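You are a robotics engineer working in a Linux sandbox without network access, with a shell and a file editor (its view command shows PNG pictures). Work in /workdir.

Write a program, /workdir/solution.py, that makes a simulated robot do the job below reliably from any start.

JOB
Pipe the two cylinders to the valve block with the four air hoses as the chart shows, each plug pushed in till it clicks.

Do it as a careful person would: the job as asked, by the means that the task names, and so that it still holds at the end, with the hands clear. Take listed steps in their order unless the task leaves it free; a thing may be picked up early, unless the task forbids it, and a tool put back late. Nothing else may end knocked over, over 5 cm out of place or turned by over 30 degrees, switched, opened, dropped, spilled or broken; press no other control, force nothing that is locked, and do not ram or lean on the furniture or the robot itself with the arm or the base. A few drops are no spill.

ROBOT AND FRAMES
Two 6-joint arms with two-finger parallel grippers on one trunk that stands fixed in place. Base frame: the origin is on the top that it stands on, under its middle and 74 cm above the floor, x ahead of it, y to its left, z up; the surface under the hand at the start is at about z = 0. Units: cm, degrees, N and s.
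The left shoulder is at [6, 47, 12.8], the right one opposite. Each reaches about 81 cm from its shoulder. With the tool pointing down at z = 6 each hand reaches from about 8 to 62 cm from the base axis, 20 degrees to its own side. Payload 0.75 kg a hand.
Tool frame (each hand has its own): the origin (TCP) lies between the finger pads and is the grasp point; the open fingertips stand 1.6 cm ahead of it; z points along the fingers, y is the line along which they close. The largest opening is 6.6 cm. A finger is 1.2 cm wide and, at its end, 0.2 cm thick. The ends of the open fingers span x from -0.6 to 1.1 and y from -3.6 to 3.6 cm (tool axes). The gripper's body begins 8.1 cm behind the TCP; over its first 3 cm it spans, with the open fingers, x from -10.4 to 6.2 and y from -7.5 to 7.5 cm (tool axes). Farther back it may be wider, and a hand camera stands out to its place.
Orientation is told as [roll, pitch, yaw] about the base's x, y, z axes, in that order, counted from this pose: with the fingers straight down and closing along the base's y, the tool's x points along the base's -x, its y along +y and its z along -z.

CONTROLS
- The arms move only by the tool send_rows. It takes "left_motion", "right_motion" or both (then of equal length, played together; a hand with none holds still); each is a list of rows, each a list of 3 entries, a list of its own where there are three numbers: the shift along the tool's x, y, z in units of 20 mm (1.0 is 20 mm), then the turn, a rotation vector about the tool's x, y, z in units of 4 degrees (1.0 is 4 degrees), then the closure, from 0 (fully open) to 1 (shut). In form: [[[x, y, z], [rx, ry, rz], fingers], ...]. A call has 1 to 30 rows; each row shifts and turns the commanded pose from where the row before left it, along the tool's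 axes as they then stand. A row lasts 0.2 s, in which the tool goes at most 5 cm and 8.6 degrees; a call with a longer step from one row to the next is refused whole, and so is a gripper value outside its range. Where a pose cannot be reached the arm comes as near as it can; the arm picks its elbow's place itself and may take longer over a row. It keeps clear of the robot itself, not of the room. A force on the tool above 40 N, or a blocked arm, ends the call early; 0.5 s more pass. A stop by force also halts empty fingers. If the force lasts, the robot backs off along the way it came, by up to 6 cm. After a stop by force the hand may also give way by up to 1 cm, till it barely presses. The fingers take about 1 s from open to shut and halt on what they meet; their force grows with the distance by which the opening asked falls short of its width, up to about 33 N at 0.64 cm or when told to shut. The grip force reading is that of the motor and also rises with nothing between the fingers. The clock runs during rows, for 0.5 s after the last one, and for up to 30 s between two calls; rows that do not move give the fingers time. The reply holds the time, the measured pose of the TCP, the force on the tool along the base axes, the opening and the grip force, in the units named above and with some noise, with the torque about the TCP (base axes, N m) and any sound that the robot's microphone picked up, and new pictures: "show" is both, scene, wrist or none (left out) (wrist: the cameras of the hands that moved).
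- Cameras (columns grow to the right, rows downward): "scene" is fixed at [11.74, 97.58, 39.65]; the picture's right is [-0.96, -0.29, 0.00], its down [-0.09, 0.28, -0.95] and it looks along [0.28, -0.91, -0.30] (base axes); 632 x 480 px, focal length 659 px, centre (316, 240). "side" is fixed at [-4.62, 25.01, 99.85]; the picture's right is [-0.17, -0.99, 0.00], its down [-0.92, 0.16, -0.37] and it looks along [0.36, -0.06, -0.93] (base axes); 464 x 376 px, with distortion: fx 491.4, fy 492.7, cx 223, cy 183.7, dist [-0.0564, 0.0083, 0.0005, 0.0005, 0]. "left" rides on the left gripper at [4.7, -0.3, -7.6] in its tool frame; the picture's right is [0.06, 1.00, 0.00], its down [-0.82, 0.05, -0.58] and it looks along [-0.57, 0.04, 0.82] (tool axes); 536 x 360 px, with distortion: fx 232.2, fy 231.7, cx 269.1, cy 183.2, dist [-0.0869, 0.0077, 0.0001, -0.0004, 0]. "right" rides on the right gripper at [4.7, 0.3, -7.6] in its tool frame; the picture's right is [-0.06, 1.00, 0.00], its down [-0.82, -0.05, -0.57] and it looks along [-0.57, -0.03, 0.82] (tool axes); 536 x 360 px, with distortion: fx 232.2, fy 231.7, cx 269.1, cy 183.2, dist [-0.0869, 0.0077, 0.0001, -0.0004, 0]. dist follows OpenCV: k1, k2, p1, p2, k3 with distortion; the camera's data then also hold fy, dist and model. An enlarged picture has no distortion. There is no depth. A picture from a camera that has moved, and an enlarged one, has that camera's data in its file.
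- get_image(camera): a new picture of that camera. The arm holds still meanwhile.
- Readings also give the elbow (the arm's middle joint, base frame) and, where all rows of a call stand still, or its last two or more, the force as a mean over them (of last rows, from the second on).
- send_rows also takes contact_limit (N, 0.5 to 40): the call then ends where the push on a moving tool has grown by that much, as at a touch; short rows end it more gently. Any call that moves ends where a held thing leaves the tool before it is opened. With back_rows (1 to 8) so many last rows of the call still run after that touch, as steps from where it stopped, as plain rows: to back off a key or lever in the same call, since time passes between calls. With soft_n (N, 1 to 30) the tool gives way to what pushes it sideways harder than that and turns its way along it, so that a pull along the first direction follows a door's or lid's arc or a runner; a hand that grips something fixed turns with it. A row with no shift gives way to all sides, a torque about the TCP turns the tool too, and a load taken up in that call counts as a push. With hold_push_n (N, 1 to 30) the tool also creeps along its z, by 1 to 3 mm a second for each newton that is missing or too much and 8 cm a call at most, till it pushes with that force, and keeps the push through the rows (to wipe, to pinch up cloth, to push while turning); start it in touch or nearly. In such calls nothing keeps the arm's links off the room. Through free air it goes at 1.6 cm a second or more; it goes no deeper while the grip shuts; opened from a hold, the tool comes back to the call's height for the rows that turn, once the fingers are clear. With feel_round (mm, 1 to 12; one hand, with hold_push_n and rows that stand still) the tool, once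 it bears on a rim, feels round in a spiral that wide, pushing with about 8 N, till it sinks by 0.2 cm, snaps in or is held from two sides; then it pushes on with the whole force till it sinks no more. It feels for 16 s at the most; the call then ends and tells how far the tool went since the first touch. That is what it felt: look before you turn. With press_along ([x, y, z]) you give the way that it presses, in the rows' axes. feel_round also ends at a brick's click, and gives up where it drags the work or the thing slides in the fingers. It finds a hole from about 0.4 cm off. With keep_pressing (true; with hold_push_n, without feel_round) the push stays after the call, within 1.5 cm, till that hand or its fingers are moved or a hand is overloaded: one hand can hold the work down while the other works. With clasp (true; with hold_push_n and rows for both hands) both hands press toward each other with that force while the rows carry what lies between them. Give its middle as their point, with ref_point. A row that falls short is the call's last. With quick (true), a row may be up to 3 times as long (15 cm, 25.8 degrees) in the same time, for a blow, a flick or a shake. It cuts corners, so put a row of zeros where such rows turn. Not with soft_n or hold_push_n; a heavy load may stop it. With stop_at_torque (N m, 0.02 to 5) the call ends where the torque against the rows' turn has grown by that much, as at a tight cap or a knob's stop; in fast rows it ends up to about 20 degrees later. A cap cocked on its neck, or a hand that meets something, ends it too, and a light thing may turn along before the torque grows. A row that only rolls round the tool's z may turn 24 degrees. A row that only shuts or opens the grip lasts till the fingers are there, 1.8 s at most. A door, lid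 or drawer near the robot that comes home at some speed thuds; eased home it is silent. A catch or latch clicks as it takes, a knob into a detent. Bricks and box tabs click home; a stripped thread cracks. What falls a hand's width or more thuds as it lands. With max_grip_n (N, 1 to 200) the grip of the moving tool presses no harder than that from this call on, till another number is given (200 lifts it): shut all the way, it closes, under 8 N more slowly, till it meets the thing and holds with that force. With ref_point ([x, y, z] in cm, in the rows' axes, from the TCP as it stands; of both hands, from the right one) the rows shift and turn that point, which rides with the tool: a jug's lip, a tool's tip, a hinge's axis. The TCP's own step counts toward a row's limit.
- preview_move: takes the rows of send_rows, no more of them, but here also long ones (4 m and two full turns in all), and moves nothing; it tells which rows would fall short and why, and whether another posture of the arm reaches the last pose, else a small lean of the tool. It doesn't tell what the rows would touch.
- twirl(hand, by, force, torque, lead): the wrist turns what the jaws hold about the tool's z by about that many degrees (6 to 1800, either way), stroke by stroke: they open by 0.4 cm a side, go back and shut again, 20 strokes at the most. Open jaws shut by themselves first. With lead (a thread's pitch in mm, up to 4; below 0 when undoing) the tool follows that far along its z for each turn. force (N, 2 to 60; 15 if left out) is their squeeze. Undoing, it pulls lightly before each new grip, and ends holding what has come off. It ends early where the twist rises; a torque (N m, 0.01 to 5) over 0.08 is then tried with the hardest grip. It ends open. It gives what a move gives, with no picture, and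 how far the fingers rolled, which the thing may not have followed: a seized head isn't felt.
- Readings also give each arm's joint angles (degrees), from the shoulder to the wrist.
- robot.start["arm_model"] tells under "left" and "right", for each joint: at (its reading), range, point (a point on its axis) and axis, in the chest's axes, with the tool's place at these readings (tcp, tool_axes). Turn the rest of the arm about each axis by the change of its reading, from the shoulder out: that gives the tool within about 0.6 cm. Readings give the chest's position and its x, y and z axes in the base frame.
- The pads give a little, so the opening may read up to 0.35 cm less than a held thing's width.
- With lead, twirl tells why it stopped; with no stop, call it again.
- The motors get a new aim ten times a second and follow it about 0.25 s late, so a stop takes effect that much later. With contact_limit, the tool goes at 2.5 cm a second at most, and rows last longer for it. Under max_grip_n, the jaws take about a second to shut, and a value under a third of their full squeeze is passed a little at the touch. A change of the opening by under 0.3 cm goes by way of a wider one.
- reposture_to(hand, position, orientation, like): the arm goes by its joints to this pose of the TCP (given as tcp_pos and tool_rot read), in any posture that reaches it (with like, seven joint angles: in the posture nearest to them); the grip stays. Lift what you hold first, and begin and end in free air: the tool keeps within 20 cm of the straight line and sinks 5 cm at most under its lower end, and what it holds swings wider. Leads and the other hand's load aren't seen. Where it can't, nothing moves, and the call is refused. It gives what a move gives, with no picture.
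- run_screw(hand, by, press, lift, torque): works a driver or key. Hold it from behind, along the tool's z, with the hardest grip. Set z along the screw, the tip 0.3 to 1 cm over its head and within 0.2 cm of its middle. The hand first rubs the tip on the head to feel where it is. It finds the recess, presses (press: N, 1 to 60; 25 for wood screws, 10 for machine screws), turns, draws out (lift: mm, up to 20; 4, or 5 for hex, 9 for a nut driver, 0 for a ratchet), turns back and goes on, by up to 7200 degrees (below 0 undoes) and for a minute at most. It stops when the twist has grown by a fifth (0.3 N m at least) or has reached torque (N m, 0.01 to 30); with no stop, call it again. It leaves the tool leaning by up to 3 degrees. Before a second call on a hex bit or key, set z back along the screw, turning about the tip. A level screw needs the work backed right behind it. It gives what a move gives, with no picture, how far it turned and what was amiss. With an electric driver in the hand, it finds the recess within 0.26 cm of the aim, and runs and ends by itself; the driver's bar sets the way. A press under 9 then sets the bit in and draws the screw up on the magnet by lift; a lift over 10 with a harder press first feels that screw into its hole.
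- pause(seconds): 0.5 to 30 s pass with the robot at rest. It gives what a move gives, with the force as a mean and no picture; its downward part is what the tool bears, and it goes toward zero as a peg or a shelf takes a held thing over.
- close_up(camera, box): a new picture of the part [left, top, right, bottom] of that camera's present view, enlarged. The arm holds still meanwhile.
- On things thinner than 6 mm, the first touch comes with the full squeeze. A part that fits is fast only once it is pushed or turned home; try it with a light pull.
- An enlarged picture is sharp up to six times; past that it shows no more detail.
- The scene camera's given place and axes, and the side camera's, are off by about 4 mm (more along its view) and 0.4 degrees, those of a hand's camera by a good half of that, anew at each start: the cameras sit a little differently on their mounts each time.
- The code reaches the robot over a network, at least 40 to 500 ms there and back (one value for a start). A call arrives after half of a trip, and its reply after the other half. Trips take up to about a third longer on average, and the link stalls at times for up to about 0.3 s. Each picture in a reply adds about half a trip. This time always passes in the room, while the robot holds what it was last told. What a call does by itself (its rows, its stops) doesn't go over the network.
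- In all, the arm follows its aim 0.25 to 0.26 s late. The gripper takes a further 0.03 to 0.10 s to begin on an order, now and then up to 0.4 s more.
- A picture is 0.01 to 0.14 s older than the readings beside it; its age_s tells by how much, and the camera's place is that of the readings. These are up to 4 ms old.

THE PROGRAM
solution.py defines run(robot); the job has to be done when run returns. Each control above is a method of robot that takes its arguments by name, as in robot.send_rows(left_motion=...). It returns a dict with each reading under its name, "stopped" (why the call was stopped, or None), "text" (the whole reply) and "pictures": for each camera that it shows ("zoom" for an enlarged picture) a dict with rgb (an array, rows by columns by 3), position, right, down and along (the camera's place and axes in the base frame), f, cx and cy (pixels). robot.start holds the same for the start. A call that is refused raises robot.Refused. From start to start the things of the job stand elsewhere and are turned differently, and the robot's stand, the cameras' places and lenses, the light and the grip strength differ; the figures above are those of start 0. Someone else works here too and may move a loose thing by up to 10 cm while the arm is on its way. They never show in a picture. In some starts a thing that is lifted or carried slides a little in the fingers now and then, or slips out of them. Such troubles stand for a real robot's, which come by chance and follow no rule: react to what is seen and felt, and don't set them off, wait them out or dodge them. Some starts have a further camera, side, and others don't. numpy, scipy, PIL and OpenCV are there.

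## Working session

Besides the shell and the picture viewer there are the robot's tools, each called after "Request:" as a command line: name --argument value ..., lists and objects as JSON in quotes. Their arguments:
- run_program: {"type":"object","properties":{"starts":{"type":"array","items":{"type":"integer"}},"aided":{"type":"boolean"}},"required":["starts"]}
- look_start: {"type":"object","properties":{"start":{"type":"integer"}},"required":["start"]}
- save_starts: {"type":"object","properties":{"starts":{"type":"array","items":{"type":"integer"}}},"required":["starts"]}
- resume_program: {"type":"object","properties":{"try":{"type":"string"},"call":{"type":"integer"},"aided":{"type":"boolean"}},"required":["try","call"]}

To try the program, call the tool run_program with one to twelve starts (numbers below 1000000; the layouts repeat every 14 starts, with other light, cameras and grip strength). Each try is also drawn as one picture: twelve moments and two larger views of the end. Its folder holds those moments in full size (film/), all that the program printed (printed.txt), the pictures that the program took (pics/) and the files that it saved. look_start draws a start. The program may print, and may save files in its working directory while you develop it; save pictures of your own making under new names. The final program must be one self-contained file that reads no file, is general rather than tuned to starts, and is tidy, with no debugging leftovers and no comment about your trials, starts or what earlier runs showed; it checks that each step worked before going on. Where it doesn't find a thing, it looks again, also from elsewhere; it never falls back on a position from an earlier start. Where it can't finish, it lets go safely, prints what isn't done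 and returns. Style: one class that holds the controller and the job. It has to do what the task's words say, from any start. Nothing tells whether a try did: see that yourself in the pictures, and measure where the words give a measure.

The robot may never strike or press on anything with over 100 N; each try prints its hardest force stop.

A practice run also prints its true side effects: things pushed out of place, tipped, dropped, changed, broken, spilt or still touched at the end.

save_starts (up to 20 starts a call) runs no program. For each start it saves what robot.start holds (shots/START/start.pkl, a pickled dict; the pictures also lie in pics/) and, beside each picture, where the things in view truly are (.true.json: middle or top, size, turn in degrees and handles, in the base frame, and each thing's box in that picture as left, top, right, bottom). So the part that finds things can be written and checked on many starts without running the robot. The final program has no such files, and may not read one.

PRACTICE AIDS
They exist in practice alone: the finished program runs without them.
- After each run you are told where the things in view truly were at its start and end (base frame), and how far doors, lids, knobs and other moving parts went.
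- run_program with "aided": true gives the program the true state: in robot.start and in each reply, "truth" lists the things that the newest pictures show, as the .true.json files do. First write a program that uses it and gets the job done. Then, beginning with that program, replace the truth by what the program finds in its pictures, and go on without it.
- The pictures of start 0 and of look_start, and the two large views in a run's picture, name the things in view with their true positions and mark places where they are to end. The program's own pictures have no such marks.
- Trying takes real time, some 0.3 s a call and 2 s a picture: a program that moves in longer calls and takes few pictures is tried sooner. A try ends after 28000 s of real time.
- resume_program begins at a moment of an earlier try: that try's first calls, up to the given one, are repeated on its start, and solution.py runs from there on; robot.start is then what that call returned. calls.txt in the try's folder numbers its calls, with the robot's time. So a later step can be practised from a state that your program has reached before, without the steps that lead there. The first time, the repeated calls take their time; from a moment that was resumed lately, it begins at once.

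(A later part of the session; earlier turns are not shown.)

```bash
cd /workdir/dev; cat p4_job.py | sed -n 500,971p
```

```text
            raise RuntimeError('the plug is not between the fingers')
        view = self.in_hand(view or self.look(self.where(HELD_CENTRE), 2.5))
        fit = fit_held_plug(view, colour, self.held.centre, self.held.along)
        fit.tip = fit.centre + fit.along * PLUG_HALF
        fit.shallow = (fit.centre - HELD_CENTRE) @ np.cross(HELD_ALONG, np.eye(3)[1])
        barrel = [fit.centre + turned(BARREL) @ frame_of(fit.along, np.eye(3)[1]).T]
        inside, round_it = covered(view, barrel) > 0, covered(view, barrel, 18) > 0
        inks = {ink: tint(view.rgb, ink)[1] > 0.5 for ink in COLOURS}
        fit.company = {ink for ink in COLOURS[1:] if ink != colour and inks[ink][round_it].sum() > 120}
        self.note('held', fit.centre - HELD_CENTRE, round(angle_between(fit.along, UP), 1), round(fit.along[1] * 57, 1), np.array([fit.support, fit.metal, fit.shallow, inks[colour][inside].mean()]), fit.company or '', view=view, fits=[fit])
        if fit.support < 0.15 or inks[colour][inside].mean() < 0.25:
            raise RuntimeError('the plug is not seen between the fingers')
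        off = np.linalg.norm(fit.centre - HELD_CENTRE - HELD_ALONG * 0.25)
        if not 38 < angle_between(fit.along, UP) < 85 or off > 0.8:
            raise RuntimeError('the plug has slipped in the fingers')
        self.held = fit

    def expect_hold(self):
        self.held = SimpleNamespace(centre=HELD_CENTRE, along=HELD_ALONG, tip=HELD_CENTRE + HELD_ALONG * PLUG_HALF)

    def carries_other_hose(self, colour, along):
        """Tells whether a hose that shows beside the lifted plug stays there when the hand moves."""
        company = self.held.company
        aside = np.cross(UP, along)
        aside = aside * np.sign(aside[0])
        for step in (UP - aside * 2.5, UP * 2 - along * 2.5, UP * 2 + aside * 1.5):
            if company:
                self.shift(step)
                self.check_hold(colour)
                company = company & self.held.company
        return bool(company)

    def take(self, colour, plug, choosy):
        """Picks a plug up and returns the grasp."""
        grasp = self.plan_any_grasp(plug.centre, plug.along)
        if grasp is None:
            raise RuntimeError('the plug is out of reach')
        self.note('grasp', round(grasp.cost, 1), grasp.skew, grasp.angle, grasp.way)
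        self.grip(grasp.opening)
        if np.linalg.norm(turn_between(self.pose()[1], grasp.axes)) > 35:
            self.travel(self.above(grasp))
        self.line(grasp.place + UP * 2.2, grasp.axes, step=1.0)
        closer = self.measure_lying(colour, plug.centre, plug.along, 0.3)
        centre = closer.centre if closer and closer.support > 0.6 * plug.support else plug.centre
        self.set_down(UP * GRIP_AHEAD, np.r_[centre[:2], max(centre[2], 0.4)] - plug.along * 0.15)
        self.grip(0)
        self.shift(UP * 7)
        if not grasp.firm:
            return grasp
        self.expect_hold()
        self.check_hold(colour)
        if self.pops or choosy and self.carries_other_hose(colour, plug.along):
            self.shift(UP * (centre[2] + 2 - self.where(HELD_CENTRE)[2]))
            self.grip(4)
            raise RuntimeError('another hose was taken along')
        if choosy and self.held.shallow > 0.3:
            raise RuntimeError('the plug is not held well')
        return grasp

    def sighted_plugs(self, colour):
        """Loose plugs of a colour that the hand can take, as seen from one place after another. A hose is best
        begun at its left end, away from the finished loops. A plug that was twice tried in vain is passed over."""
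        anchors = [self.port(name) for name in self.seated if self.seated[name] == colour]
        awkward = []
        for pose in self.reachable(SURVEY_POSES):
            self.closure = 0.0
            self.travel(*self.rise(), pose)
            handy = []
            for score, centre, along in self.loose_plugs(self.look(), colour)[:4]:
                y = self.plate_spot(centre)[1]
                tries = sum(np.linalg.norm(centre - spot) < 1.2 for spot in self.tried)
                tethered = all(np.linalg.norm(centre - anchor) < HOSE_LENGTH for anchor in anchors)
                grasp = score > 0.7 and y > WORK_EDGE and tries < 2 and tethered and self.plan_any_grasp(centre, along)
                if score > 0.62: self.note('plug', round(score, 2), self.plate_spot(centre), round(heading_of(along)), tries, grasp and (round(grasp.cost, 1), grasp.firm))
                if grasp:
                    rank = min(score, 1.05) + 0.003 * y - 0.02 * grasp.cost - 0.2 * tries - 0.1 * (not grasp.firm)
                    easy = (anchors or y > LOOPS_EDGE) and (grasp.firm or score > 0.95)
                    (handy if easy else awkward).append((rank, centre, along))
            yield from sorted(handy, key=lambda plug: plug[0])[-1:]
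        yield from sorted(awkward, key=lambda plug: plug[0])[-1:]

    def find_plug(self, colour):
        for _, centre, along in self.sighted_plugs(colour):
            self.tried.append(centre)
            plug = self.close_in(colour, centre, along)
            if plug:
                return plug
        self.tried.clear()
        return None

    def first_reachable(self, poses):
        for pose in poses:
            if self.posture(*pose) is not None and min(self.room(*pose, 3)) > 1:
                return [pose]
        return []

    def waypoints(self, *spots):
        """Poses over the plate, each moved ahead or tilted as far as its reach needs."""
        return [pose for spot in spots for pose in self.first_reachable(
            self.over_plate(*np.add(spot, (dx, 0, 0, 0, tilt))) for dx in (0, 2, 4, 7) for tilt in (0, 8, 16))]

    def slide_out(self):
        """Poses that draw a hose from under the others and lift it: lengthwise to the left, though not over the
        table's edge, or else forward from under the finished loops."""
        place, axes = self.pose()
        x, y, _ = self.plate_spot(place)
        if y < LOOPS_EDGE:
            return [pose for z in (10, 24) for pose in self.first_reachable(
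                (self.on_plate(ahead, y, z), axes) for ahead in (23, 21, 19, x))]
        return self.waypoints((np.clip(x, 14, 20), 44, 4.5, -90, -30), (np.clip(x, 14, 20) - 2, 37, 24, -90, -30))

    def swing_tail(self, name, *first):
        """Lifts the hose till it hangs. Returns the poses that then trail it toward a port, taut,
        so that its free end comes to lie where the hand can take it."""
        *hang, heading = TRAILS[name]
        yaw, trail = min(heading, 52), PORTS[name] + level(heading)[:2] * 16
        self.travel(*first, *self.waypoints((13, 26, 39, -20, 20), (*hang, 37, yaw, 22)))
        return self.waypoints((*trail, max(22, 37 - 0.45 * np.linalg.norm(hang - trail)), yaw, 22))

    def lift_tail(self, name, anchor):
        """Poses that carry the free end of a hose, whose other end is in the port anchor, over the finished loops."""
        place, axes = self.pose()
        place = place + level(heading_of(self.port(anchor) - place)) * 6
        return (self.first_reachable((np.r_[place[:2], z], axes) for z in (TRAVEL_HEIGHT, 17, 14))
                + self.first_reachable([self.hover(self.port(name), self.plan_entry(name), 13)]))

    # Plugging in

    def entry_axes(self, heading):
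        return grip_axes(-UP, np.cross(UP, level(heading))) @ grip_axes(self.held.along, np.eye(3)[1]).T

    def plan_entry(self, name, near=None):
        """The heading of the hand for pushing the held plug straight down into a port."""
        best = None
        wanted, weight = (-100 if name.startswith('LID') else -25, 0.02) if near is None else (near, 0.06)
        for heading in range(-120, 46, 5):
            axes = self.entry_axes(heading)
            place = self.port(name) + UP * 1.2 - axes @ self.held.centre
            back = place - axes[:, 2] * 4
            postures = [self.posture(spot, axes) for spot in (place, back, back + UP * 9, place + UP * 10)]
            if any(q is None for q in postures):
                continue
            body, fingers = self.room(place, axes, 2.4)
            cost = (abs(heading - wanted) * weight + 2 * max(0, 2.5 - body) + 3 * max(0, 0.6 - fingers)
                    + max(0, 1.5 - self.room(back, axes, 2.4)[0]) + 0.1 * max(0, 35 - postures[0][4]))
            if body > 0.3 and fingers > 0 and (best is None or cost < best[0]):
                best = cost, heading
        self.note('entry', name, best)
        if best is None:
            raise RuntimeError('the plug sits too awkwardly in the fingers')
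        return best[1]

    def hover(self, top, heading, height):
        axes = self.entry_axes(heading)
        return top + UP * height - axes @ self.held.tip, axes

    def poised(self, top, heading, height):
        """Like hover, but leaning so that the plug comes upright as the arm lowers it with a stiff wrist."""
        upright = self.inverse(*self.hover(top, heading, -0.4))
        return self.forward(self.carry_wrist(upright, top + UP * height, self.held.tip))

    def choose_grip(self, name):
        """A port with little room round it calls for a grip that keeps the hand steeper there."""
        self.expect_hold()
        self.grip_angle = min(FIRM_ANGLES)
        with suppress(RuntimeError):
            if self.room(*self.hover(self.port(name), self.plan_entry(name), -1), 2.4)[0] > 1:
                self.grip_angle = GRIP_ANGLE

    def sight_port(self, name, top, doubt):
        """Measures the held plug and the port under it in one picture and returns the port's middle."""
        view = self.look((self.where(self.held.centre - self.held.along) + top) / 2, 2.2)
        self.check_hold(self.wanted[name], view)
        fit = fit_port(view, top, doubt, self.held.hulls)
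        self.note('port', fit.centre - self.port(name), round(fit.support, 2), 'tip', self.where(self.held.tip) - fit.centre, 'tilt', self.pose()[1] @ self.held.along * 57, view=view, fits=[self.held, fit])
        return fit.centre if fit.support > 0.3 and np.linalg.norm(fit.centre - top) < doubt else top

    def enter(self, top):
        """Lowers the pin into the port, feeling round for it if need be. Tells whether it is in."""
        tip = self.held.tip
        for step in (0.45 - self.depth(top), 0.25, 0.25, 0.25):
            self.follow([self.joints() + self.dip(tip)[1] * step])
            self.note('sunk', self.where(tip) - top)
            if self.depth(top) > 0.3 or self.force()[2] > 5.5:
                break
        if self.depth(top) < 0.3:
            self.call('send_rows', left_motion=[[[0, 0, 0], [0, 0, 0], 1]] * 5, hold_push_n=7, feel_round=3,
                      press_along=(self.reading()[1].T @ -UP).tolist())
            self.lag = np.zeros(6)
            self.note('FELT', self.where(tip) - top)
        miss = self.where(tip) - top
        return miss[2] < -0.3 and np.hypot(*miss[:2]) < 0.6

    def bear(self, start, push, extra=0.0):
        """Bears straight down on the held plug with a force, or pulls it up. Each joint is led by as much as
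        the load bends it. Only the shoulder, led extra degrees further, moves on from the posture start."""
        shoulder = np.eye(6)[1]
        self.lead((start - self.joints()) * (1 - shoulder) + np.sign(push) * (JOINT_PLAY + extra) * shoulder
                  + self.bend(start, self.held.tip, push))

    def depth(self, top):
        return (top - self.where(self.held.tip))[2]

    def press(self, top, clicks):
        """Presses the plug till it has clicked and is home."""
        start, since_click, extra = self.joints(), 0, 0.0
        for push in (8, 12, 15, 18, 20, 22, 24, 25, 26):
            clicked = self.clicks > clicks
            if self.depth(top) > (0.93 if since_click else 1.3) or since_click > 1 or self.force()[2] > 30:
                break
            self.bear(start, push, extra)
            extra += 0.2 * (self.force()[2] < push - 3)
            since_click += clicked and push > 8
            self.note('push', push, self.where(self.held.tip) - top, self.joints() - start, clicked)

    def pull_up(self, top):
        start = self.joints()
        for pull in (8, 14, 19, 24, 27, 30):
            if self.depth(top) > 0.3:
                self.bear(start, -pull)
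        self.relax()
        if self.depth(top) > 0.3:
            raise RuntimeError('the plug does not come out')
        for _ in range(2):
            self.nudge(self.held.tip, UP * np.clip(self.depth(top) + 1.4, 0, 1.2))

    def release(self, name):
        self.seated[name] = self.wanted[name]
        self.tried.clear()
        self.grip(2.4)
        self.shift(-self.pose()[1][:, 2] * 4, step=1.5)
        self.shift(UP * 9)

    def insert(self, name, via):
        heading = self.plan_entry(name)
        top = self.port(name)
        place, axes = self.hover(top, heading, 9)
        self.travel(*via, (place - level(heading) * 2, axes))
        self.check_hold(self.wanted[name])
        earlier, heading = heading, self.plan_entry(name, heading)
        if abs(heading - earlier) > 10:
            self.travel(self.hover(top, heading, 9))
        self.line(*self.poised(top, heading, 1.8), step=2.0)
        clicks = self.clicks
        for _ in range(3):
            top = self.sight_port(name, top, 0.6)
            axes = self.poised(top, heading, -self.depth(top))[1]
            if angle_between(self.pose()[1] @ self.held.along, axes @ self.held.along) > 3:
                if self.room(*self.hover(top, heading, -0.5), 2.4)[0] < 0:
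                    raise RuntimeError('the plug has turned too far in the fingers')
                self.line(*self.poised(top, heading, 1.2), step=1.0)
            self.creep(self.held.tip, top, 0.7, within=0.2, tries=3)
            top = self.sight_port(name, top, 0.3)
            self.creep(self.held.tip, top, 0.35)
            self.note('aim', self.where(self.held.tip) - top)
            if self.enter(top):
                self.press(top, clicks)
            self.note('RESULT', name, self.clicks > clicks, self.where(self.held.tip) - top, self.lag)
            self.relax()
            if self.clicks > clicks:
                break
            self.sight_port(name, top, 0.3)
            self.pull_up(top)
        else:
            raise RuntimeError(f'the plug did not click into {name}')
        self.release(name)

    # Checking and mending

    def check_port(self, name):
        """Tells whether the right plug stands in a port, and whether it is home. Looks from several sides if not."""
        shows = []
        spots = [(*(PORTS[name] - level(yaw)[:2] * 17.5), TRAVEL_HEIGHT, yaw, 5) for yaw in CHECK_HEADINGS]
        for pose in self.reachable(spots):
            if min(self.room(*pose, 1)) < 2:
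                continue
            self.closure = 1 - 1 / FULL_OPENING
            self.travel(*self.rise(), pose)
            view = self.look(self.port(name) + UP, 5)
            shown, home = plug_over_port(view, self.wanted[name], self.port(name))
            self.note('check', name, [shown, home], round(angle_between(view.place - self.port(name), UP)), view=view)
            shows.append(shown)
            if any(shows) and home:
                return True, True
        return sum(shows) >= min(max(len(shows), 1), 2), False

    def take_standing(self, name):
        """Takes the plug that stands in a port, the way it was put there."""
        self.expect_hold()
        top = self.port(name)
        place, axes = self.hover(top, self.plan_entry(name), -0.7)
        back = place - axes[:, 2] * 4
        self.closure = 1 - 2.4 / FULL_OPENING
        self.travel(*self.rise(), (back + UP * 9, axes))
        self.line(back, axes, step=1.5)
        self.line(place, axes, step=1.0)
        self.creep(self.held.tip, top - UP * 0.7, 0, within=0.12, tries=4)
        self.grip(0)
        self.relax()
        self.check_hold(self.wanted[name])

    def reseat(self, name):
        self.seated.pop(name, None)
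        try:
            self.take_standing(name)
            self.press(self.port(name), self.clicks)
        finally:
            self.relax()
            self.release(name)

    def replug(self, name):
        """Lays a hose's free end out afresh, by way of the end that is in a port."""
        self.seated.pop(name)
        try:
            self.take_standing(name)
            self.pull_up(self.port(name))
            self.check_hold(self.wanted[name])
        except RuntimeError:
            self.relax()
            self.release(name)
            raise
        self.pops = 0
        self.insert(name, self.swing_tail(name, *self.rise()))

    # The job

    def anchor(self, name):
        """The port that already holds the other end of a port's hose, or None."""
        return next((other for other in self.seated if other != name and self.seated[other] == self.wanted[name]), None)

    def lay_down(self, name, x, way=1, angle=GRIP_ANGLE):
        """Lays a port's plug down where it is easy to take, pointing to the left."""
        anchor = self.anchor(name)
        y, heading = (min(PORTS[anchor][1] + 22, 33), 65) if anchor else (33, 90)
        yaw = heading - 180 * (way > 0)
        self.travel(*self.rise(), *self.waypoints(*((x, y, z, yaw, angle - 90) for z in (TRAVEL_HEIGHT, 4))))
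        self.set_down(UP * GRIP_AHEAD, np.r_[self.where(UP * GRIP_AHEAD)[:2], 1.1])
        self.grip(2.4)
        self.shift(UP * 6)

    def let_go(self, name, x):
        """Lays down a plug that the hand may hold, and leaves the hand open in free air."""
        with suppress(*self.troubles):
            self.relax()
            if self.closure == 1 and self.opening() > 0.8:
                return self.lay_down(name, x)
        with suppress(*self.troubles):
            self.grip(2.4)
            self.shift(UP * 6)

    def stray_hoses(self, names):
        """Those of the ports whose hose shows no plug to the left of where the loops will hang."""
        self.closure = 0.0
        for pose in self.reachable(SURVEY_POSES[:3]):
            if names:
                self.travel(*self.rise(), pose)
                view = self.look()
                names = [name for name in names if not any(
                    score > 0.8 and self.plate_spot(centre)[1] > LOOPS_EDGE
                    for score, centre, _ in self.loose_plugs(view, self.wanted[name]))]
        return names

    def gather(self, names):
        """Draws stray hoses over to the left before further loops are made over them."""
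        for name in self.stray_hoses(names):
            self.note('STRAY', name)
            for x in (18, 15, 21):
                try:
                    plug = self.find_plug(self.wanted[name])
                    if plug and self.plate_spot(plug.centre)[1] < LOOPS_EDGE:
                        grasp = self.take(self.wanted[name], plug, True)
                        self.travel(*self.slide_out())
                        self.lay_down(name, x, grasp.way, grasp.angle)
                    break
                except self.troubles as trouble:
                    self.report(trouble)
                    self.let_go(name, x)

    def connect(self, name, attempt):
        colour, anchor, x = self.wanted[name], self.anchor(name), (18, 15, 21)[attempt % 3]
        self.choose_grip(name)
        try:
            plug = self.find_plug(colour)
            if plug:
                grasp = self.take(colour, plug, attempt < CHOOSY_ATTEMPTS)
                if not grasp.firm:
                    self.lay_down(name, x, grasp.way, grasp.angle)
                elif anchor:
                    self.insert(name, self.lift_tail(name, anchor))
                else:
                    self.insert(name, self.swing_tail(name, *self.slide_out()))
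            elif self.check_port(name)[0]:
                self.reseat(name)
            elif anchor and self.check_port(anchor)[0]:
                self.replug(anchor)
            elif anchor:
                del self.seated[anchor]
            else:
                raise RuntimeError(f'no {colour} plug was found within reach')
        except self.troubles as trouble:
            self.report(trouble)
            self.let_go(name, x)

    def connect_all(self, stuck):
        """Does one hose after the other, and goes back to any that was heard to come out again."""
        colours = [self.wanted[name] for name in ORDER]
        names = sorted(ORDER, key=lambda name: colours.index(self.wanted[name]))
        attempts = Counter(dict.fromkeys(stuck, ATTEMPTS))
        while True:
            if self.pops:
                self.pops = 0
                self.seated = {name: colour for name, colour in self.seated.items() if self.check_port(name)[0]}
            left = [name for name in names if name not in self.seated and attempts[self.wanted[name]] < ATTEMPTS]
            if not left:
                return
            colour = self.wanted[left[0]]
            if not attempts[colour]:
                self.gather([name for name in names[::2] if name in left[1:] and not self.anchor(name)])
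            self.connect(left[0], attempts[colour])
            attempts[colour] += 1

    def check_all(self):
        """Looks at each port, presses a raised plug home again, and returns the ports that are not right."""
        wrong = []
        for name in sorted(PORTS, key=lambda name: PORTS[name][1]):
            stands, home = self.check_port(name)
            if stands and not home:
                try:
                    self.reseat(name)
                except self.troubles as trouble:
                    self.report(trouble)
                stands, home = self.check_port(name)
            self.seated.pop(name, None)
            if stands:
                self.seated[name] = self.wanted[name]
            if not home:
                wrong.append(name)
        return wrong

    def survey(self):
        self.other.line(np.array([25, -40, 25.0]), FINGERS_DOWN)
        self.find_plate((np.array([x, y, 30.0]), FINGERS_DOWN) for x, y in PLATE_SPOTS)
        self.other.adopt(np.r_[np.zeros(11), self.calibration[11:]])
        self.wanted = self.read_chart()

    def free_hoses(self):
        """Returns the colours of the hoses that stay caught."""
        return [colour for colour, side in self.caught_hoses()
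                if not self.free_hose(colour, self if side == self.sign else self.other)]

    def run(self):
        wrong = None
        for _ in range(4):
            try:
                if not self.wanted:
                    self.survey()
                wrong = None
                self.connect_all(self.free_hoses())
                wrong = self.check_all()
                if not wrong:
                    break
            except self.troubles as trouble:
                self.report(trouble)
                self.relax()
        for arm in (self.other, self):
            with suppress(*self.troubles):
                arm.rest()
        print('DONE', self.seated, self.pops)
        if wrong is None:
            wrong = [name for name in PORTS if name not in self.seated]
        if wrong:
            print('Not done: the plugs for', ', '.join(wrong))
```

```bash
cd /workdir; cat solution.py; cat dev/build.py; cat dev/fin.py
```

```text
import sys; sys.path.insert(0,'/workdir/dev')
from devlog import *
def run(robot): X(robot).go()
"""Concatenates the dev parts into the one-class program."""
import re,sys,ast
parts=[open(f'/workdir/dev/{n}.py').read() for n in ('p1_geo','p2_see','p3_arm','p4_job')]
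s='\n\n'.join(re.sub(r'^from p\d_\w+ import \*\n+','',p).rstrip('\n')+'\n' for p in parts)
s=s.replace('\n\nclass Job(Arm):\n\n','\n').replace('class Arm:','class HoseFitter:')
s=re.sub(r'    def (note|shot)\(self.*\n        pass\n\n','',s)
s=re.sub(r'^ *(if .*: )?self\.(note\(|shot\(|dbg = ).*\n','',s,flags=re.M)
s=re.sub(r"^ *(global DBG|print\('DONE').*\n",'',s,flags=re.M)
s=re.sub(r', dbg=\(.*\)\)\n',')\n',s)
s=re.sub(r'\n{3,}(    )',r'\n\n\1',s)
s=open('/workdir/dev/head.txt').read()+s+'\n\ndef run(robot):\n    HoseFitter(robot).run()\n'
t=ast.parse(s)
names={}
for n in ast.walk(t):
    if isinstance(n,ast.Name): names.setdefault(n.id,[0,0])[isinstance(n.ctx,ast.Load)]+=1
    if isinstance(n,ast.Attribute): names.setdefault(n.attr,[0,0])[isinstance(n.ctx,ast.Load)]+=1
    if isinstance(n,ast.FunctionDef): names.setdefault(n.name,[0,0])[0]+=1
    if isinstance(n,ast.alias): names.setdefault(n.asname or n.name,[0,0])[0]+=1
print('unused:',[k for k,(a,b) in names.items() if not b and k not in('_','__init__')])
for f in ast.walk(t):
    if isinstance(f,ast.FunctionDef):
        st={n.id for n in ast.walk(f) if isinstance(n,ast.Name) and isinstance(n.ctx,ast.Store)}|{n.name for n in ast.walk(f) if isinstance(n,ast.ExceptHandler) and n.name}|{a.arg for a in f.args.args}
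        ld={n.id for n in ast.walk(f) if isinstance(n,ast.Name) and isinstance(n.ctx,ast.Load)}
        if st-ld-{'_','self'}: print('unused in',f.name,st-ld-{'_','self'})
print('long:',[i+1 for i,l in enumerate(s.split('\n')) if len(l)>120],'lines',s.count('\n'))
open(sys.argv[1] if len(sys.argv)>1 else '/workdir/dev/built.py','w').write(s)
from off2 import *
import os
ROW={1:18.3,6:18.3,12:18.3,2:28.3,7:28.3,9:28.3,10:28.3}
def final(run):
    n=int(run.split('start')[1]);row=ROW.get(n%14,23.3);L=logof(run);st={}
    for o in L[-14:]:
        for t in o.get('truth') or []:
            if 'hose plug' in t['name']:
                c=np.array(t['centre'])-[row,15,0]
                for p,xy in PORTS.items():
                    if np.hypot(*(c[:2]-xy))<1.2: st[p]=(t['name'][:3],c[2],t['tilt'],c[:2]-xy)
    return st
if __name__=='__main__':
  for pat in sys.argv[1:]:
    for run in sorted(glob.glob(f'/workdir/runs/{pat}*')):
        run=os.path.basename(run)
        if not os.path.exists(f'/workdir/runs/{run}/log.pkl'): continue
        st=final(run);print(run,' | '.join(f"{p} {st[p][0]} {st[p][1]:.1f} {st[p][2]}" if p in st else p+' -' for p in PORTS))
```

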